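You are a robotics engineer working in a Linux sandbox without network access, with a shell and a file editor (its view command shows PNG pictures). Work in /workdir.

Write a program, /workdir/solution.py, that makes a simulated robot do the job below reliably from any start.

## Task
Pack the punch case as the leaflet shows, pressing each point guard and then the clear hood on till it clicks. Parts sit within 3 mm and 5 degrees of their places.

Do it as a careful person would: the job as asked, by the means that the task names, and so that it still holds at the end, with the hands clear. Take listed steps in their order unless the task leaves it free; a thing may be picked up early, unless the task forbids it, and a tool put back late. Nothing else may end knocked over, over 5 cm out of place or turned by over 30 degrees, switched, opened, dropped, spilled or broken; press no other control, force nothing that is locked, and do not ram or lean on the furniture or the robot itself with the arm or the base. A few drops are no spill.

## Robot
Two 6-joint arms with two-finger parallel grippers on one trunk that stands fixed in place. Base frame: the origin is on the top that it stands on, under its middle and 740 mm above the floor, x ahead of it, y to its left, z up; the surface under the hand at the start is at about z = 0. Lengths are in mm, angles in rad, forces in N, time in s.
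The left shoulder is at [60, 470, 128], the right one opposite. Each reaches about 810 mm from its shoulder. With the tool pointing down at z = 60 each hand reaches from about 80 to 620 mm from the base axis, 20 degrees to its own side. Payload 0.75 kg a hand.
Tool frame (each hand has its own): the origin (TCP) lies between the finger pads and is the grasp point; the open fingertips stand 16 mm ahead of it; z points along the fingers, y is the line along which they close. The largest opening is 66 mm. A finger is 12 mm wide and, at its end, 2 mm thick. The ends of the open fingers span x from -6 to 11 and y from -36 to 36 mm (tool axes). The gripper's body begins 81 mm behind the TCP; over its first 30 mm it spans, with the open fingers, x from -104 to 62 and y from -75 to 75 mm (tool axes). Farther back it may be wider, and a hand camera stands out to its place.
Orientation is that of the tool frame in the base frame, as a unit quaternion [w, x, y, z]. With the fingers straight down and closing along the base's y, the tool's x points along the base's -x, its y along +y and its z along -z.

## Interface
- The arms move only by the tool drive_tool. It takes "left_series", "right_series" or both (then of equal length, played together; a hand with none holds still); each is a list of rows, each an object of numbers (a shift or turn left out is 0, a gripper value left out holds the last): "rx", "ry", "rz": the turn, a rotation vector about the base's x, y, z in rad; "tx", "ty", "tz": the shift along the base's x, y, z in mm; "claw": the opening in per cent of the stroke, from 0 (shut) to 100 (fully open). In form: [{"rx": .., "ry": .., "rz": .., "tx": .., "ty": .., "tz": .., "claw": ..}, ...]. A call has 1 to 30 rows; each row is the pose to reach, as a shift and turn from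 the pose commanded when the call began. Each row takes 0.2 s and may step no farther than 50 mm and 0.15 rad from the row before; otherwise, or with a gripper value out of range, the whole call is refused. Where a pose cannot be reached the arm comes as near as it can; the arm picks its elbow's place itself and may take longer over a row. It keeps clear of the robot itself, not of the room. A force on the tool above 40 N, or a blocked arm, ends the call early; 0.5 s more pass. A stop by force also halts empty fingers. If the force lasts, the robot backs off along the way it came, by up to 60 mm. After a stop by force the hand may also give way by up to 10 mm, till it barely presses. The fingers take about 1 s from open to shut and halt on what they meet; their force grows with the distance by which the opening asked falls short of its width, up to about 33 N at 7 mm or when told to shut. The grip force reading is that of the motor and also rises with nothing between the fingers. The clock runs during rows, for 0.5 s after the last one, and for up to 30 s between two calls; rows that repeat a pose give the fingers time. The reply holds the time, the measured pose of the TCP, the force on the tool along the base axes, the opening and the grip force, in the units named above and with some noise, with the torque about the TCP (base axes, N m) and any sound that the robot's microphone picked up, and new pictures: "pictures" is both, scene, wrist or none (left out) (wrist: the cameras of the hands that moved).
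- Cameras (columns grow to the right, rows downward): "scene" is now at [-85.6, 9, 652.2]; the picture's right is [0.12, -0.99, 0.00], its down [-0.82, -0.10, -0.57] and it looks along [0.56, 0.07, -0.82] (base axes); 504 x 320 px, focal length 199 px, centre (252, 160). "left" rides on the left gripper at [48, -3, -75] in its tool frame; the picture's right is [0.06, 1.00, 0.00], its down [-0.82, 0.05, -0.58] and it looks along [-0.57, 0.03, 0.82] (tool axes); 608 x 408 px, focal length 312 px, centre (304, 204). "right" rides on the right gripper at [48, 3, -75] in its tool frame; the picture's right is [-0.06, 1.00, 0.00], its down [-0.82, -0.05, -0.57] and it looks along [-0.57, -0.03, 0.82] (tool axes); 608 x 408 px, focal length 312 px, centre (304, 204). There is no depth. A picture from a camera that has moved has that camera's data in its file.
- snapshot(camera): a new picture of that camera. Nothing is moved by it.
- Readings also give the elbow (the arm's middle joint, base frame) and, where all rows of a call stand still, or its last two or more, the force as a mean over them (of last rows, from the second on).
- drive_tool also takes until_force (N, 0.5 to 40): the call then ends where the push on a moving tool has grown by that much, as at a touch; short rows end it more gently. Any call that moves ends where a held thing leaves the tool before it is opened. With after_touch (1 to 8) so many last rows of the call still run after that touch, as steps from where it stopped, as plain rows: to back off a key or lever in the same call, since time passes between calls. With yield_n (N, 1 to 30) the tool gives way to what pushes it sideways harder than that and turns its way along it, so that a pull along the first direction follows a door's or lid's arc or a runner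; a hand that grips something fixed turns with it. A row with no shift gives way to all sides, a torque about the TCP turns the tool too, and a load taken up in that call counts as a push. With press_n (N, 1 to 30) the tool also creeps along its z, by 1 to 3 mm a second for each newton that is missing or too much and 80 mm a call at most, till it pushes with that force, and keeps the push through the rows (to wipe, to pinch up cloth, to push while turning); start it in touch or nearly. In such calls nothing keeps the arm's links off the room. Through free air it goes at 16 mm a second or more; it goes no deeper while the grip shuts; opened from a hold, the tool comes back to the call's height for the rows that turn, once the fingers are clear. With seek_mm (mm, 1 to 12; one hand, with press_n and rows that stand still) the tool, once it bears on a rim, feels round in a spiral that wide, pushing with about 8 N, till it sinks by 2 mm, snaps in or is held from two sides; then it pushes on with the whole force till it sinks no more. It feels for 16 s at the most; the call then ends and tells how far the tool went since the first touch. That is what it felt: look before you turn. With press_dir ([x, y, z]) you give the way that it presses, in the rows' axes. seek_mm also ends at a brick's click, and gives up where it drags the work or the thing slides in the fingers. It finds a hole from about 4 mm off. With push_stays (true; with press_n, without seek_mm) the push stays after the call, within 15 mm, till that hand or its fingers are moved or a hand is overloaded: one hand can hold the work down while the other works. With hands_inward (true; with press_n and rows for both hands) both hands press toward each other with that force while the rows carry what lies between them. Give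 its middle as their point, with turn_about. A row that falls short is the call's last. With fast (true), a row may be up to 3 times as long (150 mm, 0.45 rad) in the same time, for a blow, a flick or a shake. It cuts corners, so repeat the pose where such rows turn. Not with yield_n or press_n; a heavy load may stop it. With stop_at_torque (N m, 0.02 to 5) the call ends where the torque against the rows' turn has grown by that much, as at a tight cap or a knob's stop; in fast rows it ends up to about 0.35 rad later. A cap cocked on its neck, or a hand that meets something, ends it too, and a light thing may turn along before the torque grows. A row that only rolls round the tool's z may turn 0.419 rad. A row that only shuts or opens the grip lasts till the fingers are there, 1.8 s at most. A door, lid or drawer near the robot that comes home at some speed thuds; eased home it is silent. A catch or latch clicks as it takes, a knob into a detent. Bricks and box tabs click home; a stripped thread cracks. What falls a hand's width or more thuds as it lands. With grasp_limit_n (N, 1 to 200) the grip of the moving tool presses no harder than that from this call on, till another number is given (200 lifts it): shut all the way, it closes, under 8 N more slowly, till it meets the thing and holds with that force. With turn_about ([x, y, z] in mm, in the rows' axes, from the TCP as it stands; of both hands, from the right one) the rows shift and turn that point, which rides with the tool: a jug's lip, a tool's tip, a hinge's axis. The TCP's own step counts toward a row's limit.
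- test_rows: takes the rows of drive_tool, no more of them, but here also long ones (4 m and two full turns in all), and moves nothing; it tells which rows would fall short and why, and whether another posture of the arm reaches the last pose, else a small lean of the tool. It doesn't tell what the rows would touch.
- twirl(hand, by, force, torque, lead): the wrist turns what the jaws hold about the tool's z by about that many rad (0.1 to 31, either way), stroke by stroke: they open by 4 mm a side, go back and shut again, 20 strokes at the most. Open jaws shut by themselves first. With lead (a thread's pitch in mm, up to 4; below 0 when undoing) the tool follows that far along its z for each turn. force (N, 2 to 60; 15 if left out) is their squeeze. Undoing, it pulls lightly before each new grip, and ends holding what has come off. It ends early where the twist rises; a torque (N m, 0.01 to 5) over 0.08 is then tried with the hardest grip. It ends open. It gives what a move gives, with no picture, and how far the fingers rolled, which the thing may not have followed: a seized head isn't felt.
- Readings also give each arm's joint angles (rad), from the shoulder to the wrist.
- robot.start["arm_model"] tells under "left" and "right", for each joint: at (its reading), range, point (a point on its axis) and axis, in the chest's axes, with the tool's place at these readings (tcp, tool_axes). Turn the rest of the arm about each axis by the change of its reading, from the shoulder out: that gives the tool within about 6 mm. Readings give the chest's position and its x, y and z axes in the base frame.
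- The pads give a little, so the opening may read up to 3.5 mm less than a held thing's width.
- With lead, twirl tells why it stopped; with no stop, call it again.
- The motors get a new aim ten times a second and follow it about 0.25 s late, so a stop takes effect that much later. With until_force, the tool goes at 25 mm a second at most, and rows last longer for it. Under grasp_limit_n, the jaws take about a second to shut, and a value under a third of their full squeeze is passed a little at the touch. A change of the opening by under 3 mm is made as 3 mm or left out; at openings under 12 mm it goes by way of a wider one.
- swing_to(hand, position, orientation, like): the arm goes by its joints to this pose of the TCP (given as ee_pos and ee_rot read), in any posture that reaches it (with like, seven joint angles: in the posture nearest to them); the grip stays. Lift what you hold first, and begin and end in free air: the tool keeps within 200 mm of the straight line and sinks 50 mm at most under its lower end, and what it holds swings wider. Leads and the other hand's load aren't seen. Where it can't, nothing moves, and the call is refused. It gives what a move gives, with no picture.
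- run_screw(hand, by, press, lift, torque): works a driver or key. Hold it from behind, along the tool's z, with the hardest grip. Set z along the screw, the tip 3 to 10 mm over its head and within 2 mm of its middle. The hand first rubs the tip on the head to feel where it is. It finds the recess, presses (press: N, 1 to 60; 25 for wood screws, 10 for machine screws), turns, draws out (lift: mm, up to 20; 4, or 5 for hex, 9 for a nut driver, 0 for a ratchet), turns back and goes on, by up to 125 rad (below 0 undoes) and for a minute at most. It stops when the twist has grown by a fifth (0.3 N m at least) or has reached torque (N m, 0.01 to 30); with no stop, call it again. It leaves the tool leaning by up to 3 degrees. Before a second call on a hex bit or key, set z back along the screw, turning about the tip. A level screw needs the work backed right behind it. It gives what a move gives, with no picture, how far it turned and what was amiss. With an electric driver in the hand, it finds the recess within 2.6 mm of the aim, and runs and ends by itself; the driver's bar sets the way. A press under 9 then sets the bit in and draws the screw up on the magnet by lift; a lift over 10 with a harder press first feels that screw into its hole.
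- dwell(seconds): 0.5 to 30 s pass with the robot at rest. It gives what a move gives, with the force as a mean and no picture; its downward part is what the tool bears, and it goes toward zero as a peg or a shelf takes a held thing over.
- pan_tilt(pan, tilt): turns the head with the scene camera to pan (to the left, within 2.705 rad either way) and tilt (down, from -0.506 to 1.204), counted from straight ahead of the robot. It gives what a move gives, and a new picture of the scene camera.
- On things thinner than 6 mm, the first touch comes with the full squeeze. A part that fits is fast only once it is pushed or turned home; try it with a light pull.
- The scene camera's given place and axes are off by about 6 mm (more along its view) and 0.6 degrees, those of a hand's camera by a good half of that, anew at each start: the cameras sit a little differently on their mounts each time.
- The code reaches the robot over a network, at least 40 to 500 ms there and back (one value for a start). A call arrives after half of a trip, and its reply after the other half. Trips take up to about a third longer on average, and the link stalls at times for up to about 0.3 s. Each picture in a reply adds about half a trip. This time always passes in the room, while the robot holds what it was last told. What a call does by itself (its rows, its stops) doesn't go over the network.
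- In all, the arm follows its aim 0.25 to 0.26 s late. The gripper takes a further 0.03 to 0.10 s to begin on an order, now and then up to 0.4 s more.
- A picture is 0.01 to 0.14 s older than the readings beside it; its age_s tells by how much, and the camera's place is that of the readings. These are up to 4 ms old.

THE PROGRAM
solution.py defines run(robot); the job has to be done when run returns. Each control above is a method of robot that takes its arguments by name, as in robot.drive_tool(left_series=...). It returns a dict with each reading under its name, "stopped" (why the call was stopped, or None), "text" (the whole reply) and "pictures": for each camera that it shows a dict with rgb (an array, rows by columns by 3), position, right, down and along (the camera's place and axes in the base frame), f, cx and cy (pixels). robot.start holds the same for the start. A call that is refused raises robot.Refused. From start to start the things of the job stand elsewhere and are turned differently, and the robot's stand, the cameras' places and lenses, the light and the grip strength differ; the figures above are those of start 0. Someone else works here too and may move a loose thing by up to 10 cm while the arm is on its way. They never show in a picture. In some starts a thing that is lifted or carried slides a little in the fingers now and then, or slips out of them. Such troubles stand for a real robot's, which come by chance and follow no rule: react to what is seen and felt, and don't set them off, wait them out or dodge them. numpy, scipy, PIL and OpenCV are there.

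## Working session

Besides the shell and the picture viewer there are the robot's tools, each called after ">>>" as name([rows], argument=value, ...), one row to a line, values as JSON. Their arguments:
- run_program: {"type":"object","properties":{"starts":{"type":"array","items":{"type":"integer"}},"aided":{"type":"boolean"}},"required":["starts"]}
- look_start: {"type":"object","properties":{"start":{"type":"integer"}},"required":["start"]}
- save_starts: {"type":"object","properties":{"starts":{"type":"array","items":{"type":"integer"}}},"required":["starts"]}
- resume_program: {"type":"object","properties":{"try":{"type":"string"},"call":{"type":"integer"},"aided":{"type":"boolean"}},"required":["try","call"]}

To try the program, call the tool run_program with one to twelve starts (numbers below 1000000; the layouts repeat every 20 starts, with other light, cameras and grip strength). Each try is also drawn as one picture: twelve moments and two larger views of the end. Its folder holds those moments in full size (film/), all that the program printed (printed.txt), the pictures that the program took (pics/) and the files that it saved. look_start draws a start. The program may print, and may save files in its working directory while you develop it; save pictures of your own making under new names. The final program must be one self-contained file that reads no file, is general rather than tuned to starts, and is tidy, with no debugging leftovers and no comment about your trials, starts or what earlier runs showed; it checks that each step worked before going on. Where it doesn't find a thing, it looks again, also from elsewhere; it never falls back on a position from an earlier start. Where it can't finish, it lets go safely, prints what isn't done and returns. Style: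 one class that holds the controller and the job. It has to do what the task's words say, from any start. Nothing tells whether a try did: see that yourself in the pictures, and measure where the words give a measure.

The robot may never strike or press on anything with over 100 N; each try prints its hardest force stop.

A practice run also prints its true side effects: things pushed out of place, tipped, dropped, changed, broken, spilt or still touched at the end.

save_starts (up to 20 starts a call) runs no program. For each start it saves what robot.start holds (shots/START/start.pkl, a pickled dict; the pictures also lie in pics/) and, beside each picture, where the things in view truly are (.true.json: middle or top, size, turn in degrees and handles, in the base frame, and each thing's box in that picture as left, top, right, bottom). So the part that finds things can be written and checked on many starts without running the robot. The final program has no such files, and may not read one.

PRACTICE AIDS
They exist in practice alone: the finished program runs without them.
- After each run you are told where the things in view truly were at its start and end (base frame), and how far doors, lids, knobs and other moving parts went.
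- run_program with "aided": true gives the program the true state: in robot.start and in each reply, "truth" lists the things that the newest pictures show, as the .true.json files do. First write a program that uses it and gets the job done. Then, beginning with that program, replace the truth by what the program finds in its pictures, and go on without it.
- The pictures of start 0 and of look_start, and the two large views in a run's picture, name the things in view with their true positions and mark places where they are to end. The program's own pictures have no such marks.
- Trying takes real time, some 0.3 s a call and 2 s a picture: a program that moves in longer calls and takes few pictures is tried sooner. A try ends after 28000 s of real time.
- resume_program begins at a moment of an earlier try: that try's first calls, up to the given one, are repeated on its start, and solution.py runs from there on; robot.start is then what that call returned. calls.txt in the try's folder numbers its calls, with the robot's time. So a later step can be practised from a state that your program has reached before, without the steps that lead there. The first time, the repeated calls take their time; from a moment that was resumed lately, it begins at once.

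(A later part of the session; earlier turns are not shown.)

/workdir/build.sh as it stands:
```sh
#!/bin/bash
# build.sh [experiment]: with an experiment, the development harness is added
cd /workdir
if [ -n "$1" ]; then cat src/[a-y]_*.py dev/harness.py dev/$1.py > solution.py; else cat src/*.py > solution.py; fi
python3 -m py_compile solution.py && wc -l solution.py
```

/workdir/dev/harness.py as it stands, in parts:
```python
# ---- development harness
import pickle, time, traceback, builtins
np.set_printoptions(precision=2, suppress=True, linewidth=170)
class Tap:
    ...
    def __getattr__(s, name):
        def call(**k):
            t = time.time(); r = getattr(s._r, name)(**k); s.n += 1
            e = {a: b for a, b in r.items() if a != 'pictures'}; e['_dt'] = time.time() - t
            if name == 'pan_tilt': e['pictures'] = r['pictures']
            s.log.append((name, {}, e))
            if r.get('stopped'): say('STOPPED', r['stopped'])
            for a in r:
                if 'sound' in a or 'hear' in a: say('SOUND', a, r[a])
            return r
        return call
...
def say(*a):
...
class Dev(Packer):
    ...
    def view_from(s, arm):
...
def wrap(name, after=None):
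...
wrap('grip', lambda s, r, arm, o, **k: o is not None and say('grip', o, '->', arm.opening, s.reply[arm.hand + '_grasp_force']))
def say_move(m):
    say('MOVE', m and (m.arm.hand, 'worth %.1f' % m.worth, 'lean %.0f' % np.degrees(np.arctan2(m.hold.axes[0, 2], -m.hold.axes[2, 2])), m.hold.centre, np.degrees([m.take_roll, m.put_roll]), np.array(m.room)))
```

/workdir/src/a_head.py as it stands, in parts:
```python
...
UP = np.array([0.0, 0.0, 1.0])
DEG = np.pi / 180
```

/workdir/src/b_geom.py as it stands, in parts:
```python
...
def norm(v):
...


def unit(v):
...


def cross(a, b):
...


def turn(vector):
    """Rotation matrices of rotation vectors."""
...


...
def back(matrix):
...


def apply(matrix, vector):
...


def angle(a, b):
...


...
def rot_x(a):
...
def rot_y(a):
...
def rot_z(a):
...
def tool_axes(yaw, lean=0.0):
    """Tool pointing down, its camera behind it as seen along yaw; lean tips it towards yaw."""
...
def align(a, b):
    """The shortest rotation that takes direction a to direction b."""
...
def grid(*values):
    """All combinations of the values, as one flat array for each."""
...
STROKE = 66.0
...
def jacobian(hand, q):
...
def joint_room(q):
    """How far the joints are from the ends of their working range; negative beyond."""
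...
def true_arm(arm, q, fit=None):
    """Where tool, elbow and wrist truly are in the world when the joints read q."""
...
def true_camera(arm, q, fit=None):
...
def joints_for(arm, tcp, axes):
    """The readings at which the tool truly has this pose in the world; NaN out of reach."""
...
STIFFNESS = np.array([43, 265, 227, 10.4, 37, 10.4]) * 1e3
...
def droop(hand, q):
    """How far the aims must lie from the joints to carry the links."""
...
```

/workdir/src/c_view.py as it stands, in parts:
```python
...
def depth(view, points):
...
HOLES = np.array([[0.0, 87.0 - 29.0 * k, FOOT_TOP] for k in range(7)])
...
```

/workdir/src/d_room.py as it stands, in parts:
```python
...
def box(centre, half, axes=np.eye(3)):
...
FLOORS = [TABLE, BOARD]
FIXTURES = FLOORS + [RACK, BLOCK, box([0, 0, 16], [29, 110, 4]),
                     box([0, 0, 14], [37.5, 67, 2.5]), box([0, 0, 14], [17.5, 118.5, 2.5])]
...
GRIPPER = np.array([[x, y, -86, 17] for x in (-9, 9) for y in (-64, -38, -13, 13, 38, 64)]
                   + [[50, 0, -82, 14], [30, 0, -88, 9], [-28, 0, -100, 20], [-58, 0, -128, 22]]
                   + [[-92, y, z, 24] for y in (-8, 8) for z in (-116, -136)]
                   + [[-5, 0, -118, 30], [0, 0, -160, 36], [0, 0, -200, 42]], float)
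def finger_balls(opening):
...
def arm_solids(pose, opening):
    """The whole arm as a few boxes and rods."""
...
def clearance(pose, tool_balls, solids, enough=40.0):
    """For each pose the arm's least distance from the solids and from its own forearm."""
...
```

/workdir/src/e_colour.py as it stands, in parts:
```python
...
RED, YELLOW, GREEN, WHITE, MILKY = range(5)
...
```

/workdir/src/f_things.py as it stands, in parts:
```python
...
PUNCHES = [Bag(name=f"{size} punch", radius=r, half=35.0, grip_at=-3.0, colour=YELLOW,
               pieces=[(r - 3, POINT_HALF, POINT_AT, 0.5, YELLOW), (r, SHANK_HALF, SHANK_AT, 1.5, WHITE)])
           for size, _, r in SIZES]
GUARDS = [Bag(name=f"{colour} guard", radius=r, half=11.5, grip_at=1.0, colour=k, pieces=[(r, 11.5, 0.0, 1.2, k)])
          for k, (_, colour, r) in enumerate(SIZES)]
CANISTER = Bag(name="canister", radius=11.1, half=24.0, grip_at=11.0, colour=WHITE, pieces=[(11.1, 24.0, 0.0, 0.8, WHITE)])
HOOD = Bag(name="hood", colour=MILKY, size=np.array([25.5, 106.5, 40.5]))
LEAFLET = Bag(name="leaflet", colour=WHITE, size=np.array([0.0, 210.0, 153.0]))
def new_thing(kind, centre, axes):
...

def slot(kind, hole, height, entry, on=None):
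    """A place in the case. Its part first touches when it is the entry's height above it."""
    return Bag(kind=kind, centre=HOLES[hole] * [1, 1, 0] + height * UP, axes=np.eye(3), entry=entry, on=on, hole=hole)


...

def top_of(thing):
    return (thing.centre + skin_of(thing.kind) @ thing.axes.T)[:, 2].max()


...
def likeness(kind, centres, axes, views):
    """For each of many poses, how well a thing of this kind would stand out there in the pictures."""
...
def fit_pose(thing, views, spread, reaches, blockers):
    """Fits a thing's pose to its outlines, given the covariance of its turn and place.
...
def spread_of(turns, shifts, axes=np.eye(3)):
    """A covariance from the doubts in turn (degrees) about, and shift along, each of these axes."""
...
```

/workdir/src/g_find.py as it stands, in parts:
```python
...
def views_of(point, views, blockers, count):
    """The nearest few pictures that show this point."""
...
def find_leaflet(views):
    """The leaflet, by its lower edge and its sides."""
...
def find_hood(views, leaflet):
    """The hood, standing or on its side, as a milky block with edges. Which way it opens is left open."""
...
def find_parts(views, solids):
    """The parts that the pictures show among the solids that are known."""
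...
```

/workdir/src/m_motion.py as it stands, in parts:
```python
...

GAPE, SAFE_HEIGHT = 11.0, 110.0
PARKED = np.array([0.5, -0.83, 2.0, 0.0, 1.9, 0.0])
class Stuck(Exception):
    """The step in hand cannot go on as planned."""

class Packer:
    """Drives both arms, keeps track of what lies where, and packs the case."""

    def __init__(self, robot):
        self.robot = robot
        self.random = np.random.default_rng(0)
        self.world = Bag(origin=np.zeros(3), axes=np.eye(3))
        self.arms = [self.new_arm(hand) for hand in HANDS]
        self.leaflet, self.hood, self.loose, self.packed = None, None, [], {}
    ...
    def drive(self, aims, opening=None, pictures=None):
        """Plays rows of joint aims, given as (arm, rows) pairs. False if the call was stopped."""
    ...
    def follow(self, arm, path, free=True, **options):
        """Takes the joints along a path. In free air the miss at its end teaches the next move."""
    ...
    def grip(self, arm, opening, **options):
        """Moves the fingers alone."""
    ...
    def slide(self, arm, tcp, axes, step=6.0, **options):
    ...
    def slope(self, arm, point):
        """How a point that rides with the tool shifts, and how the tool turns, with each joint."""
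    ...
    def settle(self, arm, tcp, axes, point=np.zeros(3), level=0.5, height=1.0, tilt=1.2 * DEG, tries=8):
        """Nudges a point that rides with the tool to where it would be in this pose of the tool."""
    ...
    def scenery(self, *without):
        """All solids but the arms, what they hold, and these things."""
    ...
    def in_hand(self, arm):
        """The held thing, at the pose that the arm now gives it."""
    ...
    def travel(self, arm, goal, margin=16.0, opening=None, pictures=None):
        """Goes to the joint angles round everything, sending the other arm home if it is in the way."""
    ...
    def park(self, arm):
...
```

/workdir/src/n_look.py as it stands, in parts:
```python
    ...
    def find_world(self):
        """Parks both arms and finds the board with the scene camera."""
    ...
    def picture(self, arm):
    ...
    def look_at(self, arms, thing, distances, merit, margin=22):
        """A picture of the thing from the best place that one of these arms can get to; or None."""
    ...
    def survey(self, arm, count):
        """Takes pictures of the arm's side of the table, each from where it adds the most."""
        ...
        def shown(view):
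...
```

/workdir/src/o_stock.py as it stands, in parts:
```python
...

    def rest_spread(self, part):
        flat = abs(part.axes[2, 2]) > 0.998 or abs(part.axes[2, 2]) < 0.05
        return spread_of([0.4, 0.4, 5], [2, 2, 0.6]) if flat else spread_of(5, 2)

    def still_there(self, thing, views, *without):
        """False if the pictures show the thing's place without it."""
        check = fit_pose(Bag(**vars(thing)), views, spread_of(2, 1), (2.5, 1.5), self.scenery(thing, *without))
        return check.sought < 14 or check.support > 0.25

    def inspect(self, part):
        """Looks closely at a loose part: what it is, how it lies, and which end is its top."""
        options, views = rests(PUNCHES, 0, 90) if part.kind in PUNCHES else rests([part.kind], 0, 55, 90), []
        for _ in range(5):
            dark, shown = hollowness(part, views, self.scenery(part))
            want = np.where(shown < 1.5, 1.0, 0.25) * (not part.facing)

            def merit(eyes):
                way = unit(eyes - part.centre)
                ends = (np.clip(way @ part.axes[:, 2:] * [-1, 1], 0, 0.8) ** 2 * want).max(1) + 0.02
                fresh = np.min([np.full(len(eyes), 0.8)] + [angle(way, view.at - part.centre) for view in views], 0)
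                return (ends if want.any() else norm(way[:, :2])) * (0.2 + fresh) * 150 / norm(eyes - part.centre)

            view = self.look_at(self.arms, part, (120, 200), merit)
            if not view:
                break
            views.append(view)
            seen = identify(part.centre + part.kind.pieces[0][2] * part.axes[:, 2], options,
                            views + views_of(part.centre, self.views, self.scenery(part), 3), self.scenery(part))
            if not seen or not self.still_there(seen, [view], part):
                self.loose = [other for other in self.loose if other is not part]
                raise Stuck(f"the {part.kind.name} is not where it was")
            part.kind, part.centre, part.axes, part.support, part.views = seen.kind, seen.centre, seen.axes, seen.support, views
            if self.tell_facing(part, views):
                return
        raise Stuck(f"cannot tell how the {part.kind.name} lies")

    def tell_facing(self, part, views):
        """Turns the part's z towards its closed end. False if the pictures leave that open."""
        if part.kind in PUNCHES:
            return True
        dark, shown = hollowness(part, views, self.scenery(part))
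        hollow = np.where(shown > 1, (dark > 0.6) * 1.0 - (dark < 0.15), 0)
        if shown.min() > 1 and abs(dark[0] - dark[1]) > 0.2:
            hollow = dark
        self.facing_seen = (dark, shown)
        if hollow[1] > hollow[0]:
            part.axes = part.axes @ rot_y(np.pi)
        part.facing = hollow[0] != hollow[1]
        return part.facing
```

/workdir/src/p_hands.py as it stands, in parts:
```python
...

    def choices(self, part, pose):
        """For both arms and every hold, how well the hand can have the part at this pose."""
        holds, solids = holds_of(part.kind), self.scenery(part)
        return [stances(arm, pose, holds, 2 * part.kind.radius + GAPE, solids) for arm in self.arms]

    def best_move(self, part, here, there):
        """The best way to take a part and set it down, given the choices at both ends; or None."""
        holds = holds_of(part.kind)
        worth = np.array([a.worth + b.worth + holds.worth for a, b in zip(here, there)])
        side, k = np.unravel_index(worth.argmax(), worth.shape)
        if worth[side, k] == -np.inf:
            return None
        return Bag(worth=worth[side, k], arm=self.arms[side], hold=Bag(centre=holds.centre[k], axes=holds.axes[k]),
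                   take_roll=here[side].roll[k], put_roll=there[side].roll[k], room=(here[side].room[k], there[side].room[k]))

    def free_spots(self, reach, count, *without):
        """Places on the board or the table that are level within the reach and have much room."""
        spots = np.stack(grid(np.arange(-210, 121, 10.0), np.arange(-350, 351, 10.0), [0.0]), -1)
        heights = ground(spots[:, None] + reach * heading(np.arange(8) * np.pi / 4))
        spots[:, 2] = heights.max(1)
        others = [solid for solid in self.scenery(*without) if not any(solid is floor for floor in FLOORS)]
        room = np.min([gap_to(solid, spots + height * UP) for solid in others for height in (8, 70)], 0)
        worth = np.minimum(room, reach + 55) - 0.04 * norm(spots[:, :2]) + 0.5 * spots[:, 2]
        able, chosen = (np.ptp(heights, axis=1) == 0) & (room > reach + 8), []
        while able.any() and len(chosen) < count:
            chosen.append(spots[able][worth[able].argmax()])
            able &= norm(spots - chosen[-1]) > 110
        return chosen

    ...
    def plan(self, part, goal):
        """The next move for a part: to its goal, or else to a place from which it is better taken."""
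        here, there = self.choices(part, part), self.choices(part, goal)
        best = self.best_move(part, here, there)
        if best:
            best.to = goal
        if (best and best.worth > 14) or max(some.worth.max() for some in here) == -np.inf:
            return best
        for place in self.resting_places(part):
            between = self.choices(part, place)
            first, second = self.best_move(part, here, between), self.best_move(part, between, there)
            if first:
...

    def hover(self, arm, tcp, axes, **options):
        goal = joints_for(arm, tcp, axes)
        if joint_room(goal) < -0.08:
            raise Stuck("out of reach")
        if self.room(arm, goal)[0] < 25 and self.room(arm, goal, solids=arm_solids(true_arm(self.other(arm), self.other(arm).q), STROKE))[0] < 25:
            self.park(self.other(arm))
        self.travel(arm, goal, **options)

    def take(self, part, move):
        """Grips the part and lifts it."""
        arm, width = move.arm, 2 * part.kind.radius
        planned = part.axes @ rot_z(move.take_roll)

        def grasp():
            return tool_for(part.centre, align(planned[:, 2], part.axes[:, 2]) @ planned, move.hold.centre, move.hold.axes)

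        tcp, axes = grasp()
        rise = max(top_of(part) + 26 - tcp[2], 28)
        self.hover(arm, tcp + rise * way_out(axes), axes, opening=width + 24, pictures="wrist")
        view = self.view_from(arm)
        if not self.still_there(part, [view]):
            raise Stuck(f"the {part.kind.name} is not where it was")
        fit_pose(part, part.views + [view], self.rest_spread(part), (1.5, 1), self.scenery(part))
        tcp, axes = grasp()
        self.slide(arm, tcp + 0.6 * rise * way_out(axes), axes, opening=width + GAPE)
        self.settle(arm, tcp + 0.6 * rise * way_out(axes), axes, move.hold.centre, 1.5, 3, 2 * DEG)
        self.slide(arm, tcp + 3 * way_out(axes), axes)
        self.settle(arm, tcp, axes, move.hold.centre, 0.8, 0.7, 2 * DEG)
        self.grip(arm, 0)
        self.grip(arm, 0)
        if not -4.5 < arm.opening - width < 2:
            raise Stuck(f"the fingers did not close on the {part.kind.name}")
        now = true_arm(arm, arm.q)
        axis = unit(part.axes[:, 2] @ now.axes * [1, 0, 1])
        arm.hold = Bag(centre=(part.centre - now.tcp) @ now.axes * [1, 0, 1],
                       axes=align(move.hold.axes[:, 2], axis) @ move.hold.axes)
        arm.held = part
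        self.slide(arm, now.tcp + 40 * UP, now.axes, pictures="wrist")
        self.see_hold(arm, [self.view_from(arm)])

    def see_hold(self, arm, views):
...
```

View /workdir/v/m.png

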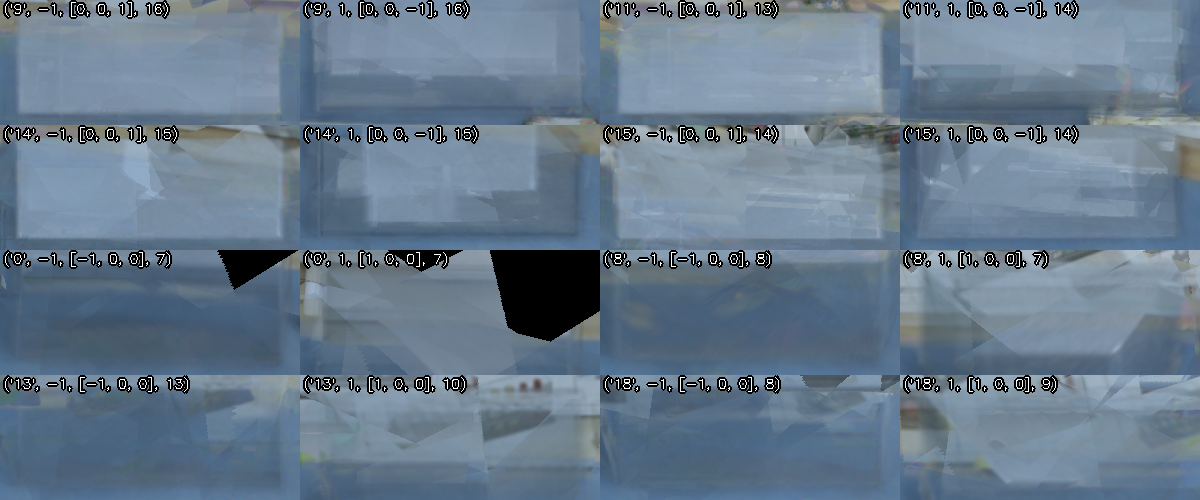

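```bash
cd /workdir; cat > src/h_grasp.py <<'E'


# ---------------------------------------------------------------- ways to hold a thing

PAD_MIDDLE, GAPE = 4.0, 11.0


def holds_of(kind):
    """Families of poses of a thing in the tool's frame, each with the width between the pads."""
    def family(width, axes, deep, grip_at, worth, roll_step):
        return Bag(centre=np.c_[0 * deep + PAD_MIDDLE, 0 * deep, deep] - grip_at * axes[..., 2], axes=axes,
                   width=width, worth=worth - 0.5 * (deep - 7), rolls=np.arange(0, 360, roll_step) * DEG)

    if kind is HOOD:
        lean = np.array([0, 12, 24, 36, -12, -24, -36]) * DEG
        return [family(2 * HOOD.size[0], rot_y(np.pi - lean) @ rot_z(np.pi / 2), np.full(7, 7.0), 20.0, 0, 180)]
    leans, depths = np.array([0, 12, 24, 33, 41, 49, 57, 66, 78, 90, 114, 123, 131, 139]) * DEG, np.array([7, 9.5, 11.5])
    lean, deep = grid(np.r_[leans, -leans[1:]], depths)
    families = [family(2 * kind.radius, rot_y(np.pi - lean), deep, kind.grip_at, 0, 10)]
    if 2 * kind.half + GAPE < STROKE:
        way, deep = grid((-1, 1), depths)
        families.append(family(2 * kind.half, rot_x(way * np.pi / 2), deep, 0.0, -2, 10))
    return families


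def tool_for(centre, axes, hold_centre, hold_axes):
    """The tool's pose that gives a thing this pose when it is held in this way."""
    tool = axes @ back(hold_axes)
    return centre - apply(tool, hold_centre), tool


def way_out(axes):
    """The steepest way up on which open fingers pass what lies between them."""
    return unit(UP - axes[..., 1] * axes[..., 2:, 1])


def stances(arm, pose, holds, solids):
    """For each hold the worth of the best way to have the thing at this pose, and that way's roll."""
    tcp, axes = tool_for(pose.centre, pose.axes @ rot_z(holds.rolls), holds.centre[:, None], holds.axes[:, None])
    q, balls = joints_for(arm, tcp, axes), np.vstack([finger_balls(holds.width + GAPE), GRIPPER])
    balls[:, 3] += np.maximum(-balls[:, 2], 0) / 35
    able = (joint_room(q) > 0) & (np.abs(axes[..., 2, 1]) < 0.55)
    able[able] = clearance(true_arm(arm, q[able]), balls, FLOORS, 1.0) > 0.7
    room, joints = np.full(able.shape, 10.0), joint_room(q)
    others = [solid for solid in solids if not any(solid is floor for floor in FLOORS)]
    for rise in (0, 22, 50):
        higher = joints_for(arm, tcp + rise * way_out(axes), axes)
        joints = np.minimum(joints, joint_room(higher))
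        able &= joints > 0
        room[able] = np.minimum(room[able], clearance(true_arm(arm, higher[able]), balls, others, 10.0))
        able &= room > 1
    tilt = angle(axes[..., 2], -UP) / (45 * DEG)
    worth = 6 * np.log(np.maximum(room, 1)) + 12 * np.minimum(joints, 0.35) - 3 * tilt ** 2 - 8 * np.abs(axes[..., 2, 1])
    worth = np.where(able, worth - 0.3 * np.abs(q[..., 5]), -np.inf)
    return Bag(arm=arm, holds=holds, worth=worth.max(1), roll=holds.rolls[worth.argmax(1)])


def best_move(here, there):
    """The best way to take a thing and set it down, given the stances at both ends; or None."""
    moves = []
    for a, b in zip(here, there):
        worth = a.worth + b.worth + a.holds.worth
        k = worth.argmax()
        if worth[k] > -np.inf:
            moves.append(Bag(worth=worth[k], arm=a.arm, take_roll=a.roll[k], put_roll=b.roll[k],
                             hold=Bag(centre=a.holds.centre[k], axes=a.holds.axes[k], width=a.holds.width)))
    return max(moves, key=lambda move: move.worth, default=None)
E
python3 - <<'E'
def sub(f,a,b,n=1):
    s=open(f).read(); assert s.count(a)>=1,(f,a); open(f,'w').write(s.replace(a,b) if n==0 else s.replace(a,b,n))
sub('src/m_motion.py','GAPE, SAFE_HEIGHT = 11.0, 110.0','SAFE_HEIGHT = 110.0')
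f='src/p_hands.py'
s=open(f).read()
i=s.index('    def choices'); j=s.index('    def free_spots')
s=s[:i]+'''    def choices(self, thing, pose, *without):
        """For both arms and every hold, how well the hand can have the thing at this pose."""
        solids = self.scenery(thing, *without)
        return [stances(arm, pose, holds, solids) for arm in self.arms for holds in holds_of(thing.kind)]

'''+s[j:]
s=s.replace('self.best_move(part, ','best_move(')
open(f,'w').write(s)
E
cd dev; (python3 t21.py 011_start8 011_start0 011_start11 011_start18 > /tmp/a.txt 2>&1 &  python3 t21.py 010_start9 011_start3 011_start14 010_start15 010_start1 >/tmp/b.txt 2>&1; wait); cat /tmp/a.txt /tmp/b.txt | sed 's/  */ /g' | grep -E 'start|None|Error|missing| w[0-9] | w-' | cut -c1-150
```

```text
011_start8 foot [288.12 8.75 0. ] hood [104.03 0.28 52.28]
 8 yellow g [ 56 -59 20] [-0.1 -1. -0. ] | r w9 l180 d12 via [ -80 -180 20] [-0. -1. 0.] 5.7s | r w10 l180 d12 via [ -80 -180 20] [-0.7 0.7 0. ] 5.7s
011_start0 foot [296.7 9. -0. ] hood [106.12 0.19 51.81]
011_start11 foot [294.18 8.4 -0. ] hood [ 87.3 107.57 36.11]
011_start18 foot [286.8 12.04 0. ] hood [105.19 -0.05 51.67]
 9 yellow g [165 -37 8] [-1. -0.2 -0. ] | None 0.6s | None 0.6s
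010_start9 foot [188.04 10.33 -0. ] hood [89.22 79.49 36.93]
011_start3 foot [294.89 66.77 0. ] hood [105.29 0.15 51.46]
 9 yellow g [167 22 8] [-0.9 -0.5 0. ] | None 0.6s | None 0.6s
011_start14 foot [286.21 6.57 0. ] hood [105.4 -54.91 37.41]
 missing medium punch
 missing large punch
010_start15 foot [332.61 -7.16 0. ] hood [122.48 -57.8 37.22]
010_start1 foot [188.95 22.74 -0. ] hood [105.12 -0.4 51.56]
```

```bash
cd /workdir; python3 - <<'E'
f='src/p_hands.py'
s=open(f).read()
i=s.index('    def hover(self'); 
s=s[:i]+'''    def hover(self, arm, tcp, axes, **options):
        """Travels to a pose of the tool; the other arm leaves first if it is close to there."""
        goal, other = joints_for(arm, tcp, axes), self.other(arm)
        if joint_room(goal) < -0.08:
            raise Stuck("out of reach")
        if self.room(arm, goal, solids=arm_solids(true_arm(other, other.q), STROKE))[0] < 35:
            self.park(other)
        self.travel(arm, goal, **options)

    def take(self, thing, move):
        """Grips the thing and lifts it."""
        arm, hold, planned = move.arm, move.hold, thing.axes @ rot_z(move.take_roll)
        pads = hold.centre + thing.kind.grip_at * hold.axes[:, 2]

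        def grasp():
            axes = thing.axes @ rot_z(move.take_roll) if thing.kind is HOOD else align(planned[:, 2], thing.axes[:, 2]) @ planned
            return tool_for(thing.centre, axes, hold.centre, hold.axes)

        tcp, axes = grasp()
        rise = max(top_of(thing) + 26 - tcp[2], 28)
        self.hover(arm, tcp + rise * way_out(axes), axes, opening=hold.width + 24, pictures="wrist")
        view = self.view_from(arm)
        if not self.still_there(thing, [view]):
            raise Lost(f"the {thing.kind.name} is not where it was")
        fit_pose(thing, thing.views + [view], rest_spread(thing), (1.5, 1), self.scenery(thing))
        tcp, axes = grasp()
        self.slide(arm, tcp + 0.7 * rise * way_out(axes), axes, opening=hold.width + GAPE)
        self.settle(arm, tcp + 0.7 * rise * way_out(axes), axes, pads, 1.5, 3, 2 * DEG)
        self.slide(arm, tcp + 3 * way_out(axes), axes)
        self.settle(arm, tcp, axes, pads, 0.8, 0.7, 1.2 * DEG if thing.kind is HOOD else 2 * DEG)
        self.grip(arm, 0)
        self.grip(arm, 0)
        if not -4.5 < arm.opening - hold.width < 2:
            raise Lost(f"the fingers did not close on the {thing.kind.name}")
        now = true_arm(arm, arm.q)
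        squared = np.array([0, 1, 0] if abs(hold.axes[1, 2]) > 0.5 else [1, 0, 1])
        arm.held, arm.hold = thing, Bag(centre=(thing.centre - now.tcp) @ now.axes * [1, 0, 1], width=hold.width,
                                        axes=align(hold.axes[:, 2], thing.axes[:, 2] @ now.axes * squared) @ hold.axes)
        self.slide(arm, now.tcp + 40 * UP, now.axes, pictures="wrist")
        self.see_hold(arm, [self.view_from(arm)])

    def see_hold(self, arm, views):
        """Measures how the thing sits in the fingers, from pictures taken in the present pose."""
        thing, now = self.in_hand(arm), true_arm(arm, arm.q)
        pivot, blockers = now.tcp + now.axes @ [PAD_MIDDLE, 0, 8], self.scenery(thing)
        dx, dz, swing = grid(*[np.arange(-8, 8.1, 2)] * 2, np.arange(-30, 31, 6) * DEG * (0.3 if thing.kind is HOOD else 1))
        swings = turn(swing[:, None] * now.axes[:, 1])
        centres = pivot + swings @ (thing.centre - pivot) + np.c_[dx, 0 * dx, dz] @ now.axes.T
        scores = likeness(thing.kind, centres, swings @ thing.axes, views) - 0.004 * np.hypot(dx, dz) - 0.1 * np.abs(swing)
        kept = fit_pose(Bag(**vars(thing)), views, spread_of([0.7, 2, 0.7], [0.7, 0.5, 0.7], now.axes), (2, 1.5, 1), blockers)
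        slid = Bag(**{**vars(thing), "centre": centres[scores.argmax()], "axes": swings[scores.argmax()] @ thing.axes})
        fit_pose(slid, views, spread_of([1.5, 6, 1.5], [3, 0.7, 3], now.axes), (2.5, 1.5, 1), blockers)
        best = slid if slid.support > kept.support + 0.05 else kept
        self.seen_hold = (kept, slid, thing.centre.copy(), thing.axes.copy())
        if best.support > 0.2:
            arm.hold.centre, arm.hold.axes = (best.centre - now.tcp) @ now.axes, now.axes.T @ best.axes

    def watch(self, arm):
        """Pictures of the held thing from its own hand and, from the side, from the other."""
        thing = self.in_hand(arm)
        own = unit(true_camera(arm, arm.q)[0] - thing.centre)

        def merit(eyes):
            way = unit(eyes - thing.centre)
            return norm(cross(way, own)) ** 2 * norm(way[:, :2]) * 200 / norm(eyes - thing.centre)

        side = self.look_at([self.other(arm)], thing, (230, 330) if thing.kind is HOOD else (170, 260), merit, 30)
        return [self.picture(arm)] + ([side] if side else [])

    def dip(self, arm, q, depth):
        """The step of the shoulder, which moves most smoothly, that lowers the tool by the depth."""
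        return np.eye(6)[1] * depth / -jacobian(arm.hand, q)[2, 1]

    def lower(self, arm, depth):
        self.follow(arm, np.linspace(arm.q, arm.q + self.dip(arm, arm.q, depth), int(abs(depth) / 2.5) + 2)[1:], free=False)

    def over(self, move, place, height):
        """The tool's pose that holds the thing at this height over a place."""
        hold, planned = move.arm.hold, place.axes @ rot_z(move.put_roll)
        if move.arm.held.kind is not HOOD:
            planned = planned @ move.hold.axes.T
            planned = align(planned @ hold.axes[:, 2], place.axes[:, 2]) @ planned @ hold.axes
        return tool_for(place.centre + height * UP, planned, hold.centre, hold.axes)

    def height(self, arm, place):
        return self.in_hand(arm).centre[2] - place.centre[2]

    def sink(self, move, place, heights):
        """Lowers the held thing through these heights over the place, till something bears it."""
        for height in heights:
            self.slide(move.arm, *self.over(move, place, height), step=3, free=False)
            if self.height(move.arm, place) > height + 2.5:
                break

    def set_down(self, move, place):
        """Puts the held thing down on a level place."""
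        arm, thing = move.arm, move.arm.held
        self.hover(arm, *self.over(move, place, 35))
        self.see_hold(arm, self.watch(arm))
        self.slide(arm, *self.over(move, place, 7))
        self.settle(arm, *self.over(move, place, 4), arm.hold.centre, 2, 1, 1.2 * DEG)
        self.lower(arm, self.height(arm, place) + 1.5)
        self.let_go(arm)

    def insert(self, move, slot):
        """Brings the held thing into its slot from above, as far as it goes freely."""
        arm, thing, under = move.arm, move.arm.held, self.packed.get(slot.on)
        place = Bag(centre=slot.centre.copy(), axes=slot.axes)
        self.hover(arm, *self.over(move, place, slot.free + 28))
        if slot.free > slot.entry:
            self.see_hold(arm, self.watch(arm))
            self.settle(arm, *self.over(move, place, slot.free + 20), arm.hold.centre, 1.2, 3, 0.7 * DEG)
        self.slide(arm, *self.over(move, place, slot.entry + 7))
        for _ in range(5):
            views = self.watch(arm)
            self.see_hold(arm, views)
            if under:
                fit_pose(under, views, spread_of([1, 1, 1], [0.7, 0.7, 0.3]), (2, 1.5, 1), self.scenery(under))
                place.centre[:2] = (under.centre + under.kind.half * under.axes[:, 2])[:2]
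            q = joints_for(arm, *self.over(move, place, slot.entry))
            above = true_arm(arm, q - self.dip(arm, q, 3))
            foot = arm.hold.centre - thing.kind.half * arm.hold.axes[:, 2]
            self.settle(arm, above.tcp, above.axes, foot, 0.35, 1.2, 0.35 * DEG if thing.kind is HOOD else 1 * DEG)
            self.lower(arm, self.height(arm, place) - slot.entry + 8)
            if self.height(arm, place) < slot.entry - 4:
                self.sink(move, place, slot.steps)
                return self.let_go(arm)
            self.lower(arm, -9)
        raise Stuck(f"the {thing.kind.name} does not go in")

    def let_go(self, arm):
        """Opens the fingers a little and draws them up."""
        thing, now = self.in_hand(arm), true_arm(arm, arm.q)
        self.follow(arm, arm.q, free=False)
        self.grip(arm, arm.hold.width + GAPE)
        arm.held = None
        self.slide(arm, now.tcp + max(top_of(thing) + 30 - now.tcp[2], 30) * way_out(now.axes), now.axes)

    def press(self, point, clicks):
        """Presses on a point with shut fingertips, harder and harder, till there are more clicks than these."""
        arm = min(self.arms, key=lambda arm: norm(true_arm(arm, arm.q).shoulder - point))
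        away = point - true_arm(arm, arm.q).shoulder
        for lean in np.arange(0, 25, 4) * DEG:
            axes = tool_axes(np.arctan2(away[1], away[0]), lean)
            tcp = point - axes @ FINGERTIP
            if joints_for(arm, tcp, axes)[2] > 1.15:
                break
        self.hover(arm, tcp + 28 * UP, axes, opening=2)
        self.slide(arm, tcp + 6 * UP, axes)
        self.settle(arm, tcp + 4 * UP, axes, FINGERTIP, 0.8, 1.5, 2 * DEG)
        self.lower(arm, true_arm(arm, arm.q).tcp[2] - tcp[2] + 1)
        touching, give = arm.aim, -self.slope(arm, FINGERTIP)[2] / STIFFNESS
        for force in (6, 11, 16, 21, 26, 31):
            aim = touching + force * give
            going = self.drive([(arm, np.vstack([np.linspace(arm.aim, aim, 5)[1:], [aim] * 3]))])
            if self.clicks > clicks or not going:
                break
        self.drive([(arm, np.linspace(arm.aim, touching - self.dip(arm, arm.q, 3), 7)[1:])])
        self.slide(arm, tcp + 35 * UP, axes)
        return self.clicks > clicks
'''
open(f,'w').write(s)
def sub(f,a,b,n=1):
    s=open(f).read(); assert s.count(a)>=1,(f,a); open(f,'w').write(s.replace(a,b) if n==0 else s.replace(a,b,n))
sub('src/h_grasp.py','PAD_MIDDLE, GAPE = 4.0, 11.0','PAD_MIDDLE, GAPE = 4.0, 11.0\nFINGERTIP = np.array([PAD_MIDDLE, 0.0, 16.0])')
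sub('src/h_grasp.py','np.full(7, 7.0), 20.0, 0, 180','np.full(7, 7.0), HOOD.grip_at, 0, 180')
sub('src/f_things.py','HOOD = Bag(name="hood", colour=MILKY,','HOOD = Bag(name="hood", colour=MILKY, half=40.5, grip_at=20.0,')
s=open('src/f_things.py').read(); i=s.index('def slot('); j=s.index('def top_of')
s=s[:i]+'''def slot(kind, y, z, entry, steps, free=None, on=None):
    """A place in the case.

    The heights above it are where its part meets the tight fit, through which it is then
    lowered, and where it is clear of everything. A guard's slot is on that of its punch.
    """
    return Bag(kind=kind, centre=np.array([0.0, y, z]), axes=np.eye(3), entry=entry, steps=steps, free=free or entry, on=on)


SLOTS = ([slot(PUNCHES[k // 2], HOLES[k, 1], 55.0, 22.0, (6, 0, -2)) for k in range(6)]
         + [slot(GUARDS[k // 2], HOLES[k, 1], 81.5, 20.0, (9, 6, 3, 0, -2), on=k) for k in range(6)]
         + [slot(CANISTER, HOLES[6, 1], 44.0, 22.0, (6, 0, -2)), slot(HOOD, 0.0, 60.5, 22.0, (9, 6, 3, 0, -2), free=76.0)])


def rest_spread(thing):
    """How unsure the pose of a resting thing is: one that lies flat can only turn and slide."""
    flat = abs(thing.axes[2, 2]) > 0.998 or abs(thing.axes[2, 2]) < 0.05
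    return spread_of([0.4, 0.4, 5], [2, 2, 0.6]) if flat else spread_of(5, 2)


'''+s[j:]
open('src/f_things.py','w').write(s)
sub('src/m_motion.py','''class Packer:''','''class Lost(Stuck):
    """A thing is not where it was thought to be."""


class Packer:''')
s=open('src/o_stock.py').read(); i=s.index('    def rest_spread'); j=s.index('    def still_there')
s=s[:i]+'''    def take_stock(self, count):
        """Looks over the whole table and finds the leaflet, the hood and every loose part anew."""
        if self.stale:
            self.views = []
        for arm in self.arms:
            self.survey(arm, count)
            self.park(arm)
        self.leaflet, self.stale = find_leaflet(self.views), False
        self.hood = find_hood(self.views, self.leaflet)
        self.loose = []
        for index, slot in enumerate(SLOTS[:-1]):
            if index in self.packed and not self.still_there(self.packed[index], self.views):
                del self.packed[index]
            if index not in self.packed:
                self.find_in(index, views_of(slot.centre + 22 * UP, self.views, self.scenery(), 6))
                break
        self.loose = find_parts(self.views, self.scenery())

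    def find_in(self, index, views):
        """Books the slot's thing as packed if the pictures show it there, be it not yet pressed home."""
        slot, blockers = SLOTS[index], self.scenery(self.packed.get(index), self.hood if index == 13 else None)
        found = [fit_pose(new_thing(slot.kind, slot.centre + height * UP, slot.axes), views,
                          spread_of(1.5, [1, 1, 3]), (3, 2, 1.5, 1), blockers) for height in (0, 4, 8)]
        thing = max(found, key=lambda thing: thing.support)
        self.found_in = thing
        if thing.support > 0.4 and norm((thing.centre - slot.centre)[:2]) < 3 and angle(thing.axes[:, 2], UP) < 5 * DEG:
            self.packed[index] = thing

'''+s[j:]
s=s.replace('''                self.loose = [other for other in self.loose if other is not part]
                raise Stuck(f"the {part.kind.name} is not where it was")''','''                raise Lost(f"the {part.kind.name} is not where it was")''')
s=s.replace('''        part.facing = hollow[0] != hollow[1]
''','''        part.facing = hollow[0] != hollow[1] or (part.kind is CANISTER and shown.min() > 1)
''')
open('src/o_stock.py','w').write(s)
E
cat > src/t_job.py <<'E'

    # ------------------------------------------------------------ the job

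    def next_part(self, kind):
        """The loose part of this kind that is best taken, looked at closely."""
        def ease(part):
            return max(-20, *(some.worth.max() for some in self.choices(part, part))) + 20 * part.support - 25 * part.failures

        looked = []
        while True:
            parts = [part for part in self.loose if part.kind is kind]
            doubtful = [part for part in self.loose if kind in PUNCHES and part.kind in PUNCHES
                        and not any(part is other for other in looked)]
            if not parts and not doubtful:
                raise Lost(f"no {kind.name} is to be seen")
            part = max(parts, key=ease) if parts else min(doubtful, key=lambda part: part.support)
            self.inspect(part)
            looked.append(part)
            if part.kind is kind:
                return part

    def check(self, index):
        """Looks at a slot from two sides and books what it holds."""
        slot, views = SLOTS[index], []
        for _ in range(3):
            def merit(eyes):
                way = unit(eyes - slot.centre)
                fresh = np.min([np.full(len(eyes), 0.8)] + [angle(way, view.at - slot.centre) for view in views], 0)
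                return norm(way[:, :2]) * (0.1 + fresh) * 200 / norm(eyes - slot.centre)

            views += filter(None, [self.look_at(self.arms, new_thing(slot.kind, slot.centre, slot.axes), (160, 260), merit)])
            self.packed.pop(index, None)
            self.find_in(index, views)
            if index in self.packed and len(views) > 1:
                return self.packed[index]
        raise Lost(f"the {slot.kind.name} is not in its place")

    def fill(self, index):
        """Gets a slot's part into it, by way of other places where it can't go there at once."""
        slot, clicks = SLOTS[index], self.clicks
        for _ in range(5):
            if index in self.packed:
                break
            part = self.next_part(slot.kind)
            move = self.plan(part, slot)
            part.failures += 1
            if not move:
                raise Stuck("no way to take it")
            self.take(part, move)
            if move.to is slot:
                self.insert(move, slot)
                self.loose = [other for other in self.loose if other is not part]
                self.packed[index] = part
            else:
                self.set_down(move, move.to)
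                part.failures -= 2
        thing = self.check(index)
        if slot.on is not None:
            if self.clicks == clicks and not self.press(thing.centre + thing.kind.half * thing.axes[:, 2], clicks):
                raise Stuck(f"the {slot.kind.name} does not click")
            self.check(index)
E
python3 - <<'E'
f='/workdir/dev/harness.py'
s=open(f).read()
s=s.replace('''            for a in r:
                if 'sound' in a or 'hear' in a: say('SOUND', a, r[a])
''','''            for l in r.get('text', '').split('\\n'):
                if l and not l.startswith(('left', 'right', 'clock', 'chest', 'head', 'stop', 'picture', 'truth')): say('TEXT', l[:160])
''')
i=s.index('def say_move')
s=s[:i]+'''def say_move(s, m, part, goal):
    say('MOVE', part.kind.name, m and '%s w%.0f lean %.0f wd %.0f %s' % (m.arm.hand, m.worth, np.degrees(np.arctan2(m.hold.axes[0, 2], -m.hold.axes[2, 2])), m.hold.width, 'direct' if m.to is goal else ('via', m.to.centre, m.to.axes[:, 2])))
wrap('plan', say_move)
def _sink(s, r, move, place, heights):
    t = s.in_hand(move.arm); say('sunk', t.centre - place.centre, 'tilt %.1f' % tilt(t.axes), s.reply[move.arm.hand + '_ft_force'])
wrap('sink', _sink)
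def _in(s, r, index, views):
    t = s.found_in; say('IN', index, index in s.packed, t.centre - SLOTS[index].centre, 'tilt %.1f sup %.2f/%d' % (tilt(t.axes), t.support, t.sought))
wrap('find_in', _in)
def _stock(s, r, count):
    for t in [s.leaflet, s.hood] + s.loose: say('stock', t and (t.kind.name + ' %s %s %.2f' % (t.centre.round(), t.axes[:, 2].round(1), t.support)))
wrap('take_stock', _stock)
def _drive(s, r, aims, *a, **k):
    s.robot.log[-1][2]['_aims'] = [a.aim.copy() for a in s.arms]
    if sys._getframe(2).f_code.co_name in ('press', 'sink') or sys._getframe(3).f_code.co_name == 'slide' and sys._getframe(4).f_code.co_name == 'sink':
        arm = aims[0][0]; now = true_arm(arm, arm.q); say('  tip', now.tcp + now.axes @ FINGERTIP, s.reply[arm.hand + '_ft_force'], 'lag', (1000 * (arm.aim - arm.q - droop(arm.hand, arm.q) - arm.sag)).round())
wrap('drive', _drive)
'''
s=s.replace('import pickle,','import sys, pickle,')
open(f,'w').write(s)
E
cat > dev/x_guard.py <<'E'
def experiment(p):
    p.find_world(); p.take_stock(8)
    h = p.hood
    if abs(h.axes[2, 2]) < .5:
        for way in (-1, 1):
            for along in (-60, 60):
                face = Bag(kind=CANISTER, centre=h.centre + way * 40 * h.axes[:, 2] + along * h.axes[:, 1], axes=h.axes @ rot_x(np.pi / 2))
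                p.hood = None; keep = FIXTURES[:]; FIXTURES.append(box(h.centre, HOOD.size * [1, 1, .6], h.axes))
                v = p.look_at(p.arms, face, (150, 230), lambda eyes: np.clip(way * unit(eyes - face.centre) @ h.axes[:, 2], 0, .8), 30)
                FIXTURES[:] = keep; p.hood = h
                p.marks.append(('hoodside', v and len(p.shots) - 1, way, h.centre.copy(), h.axes.copy()))
    for k in range(13):
        say('=== slot', k)
        p.fill(k)
E
./build.sh x_guard
```

```text
1866 solution.py
```

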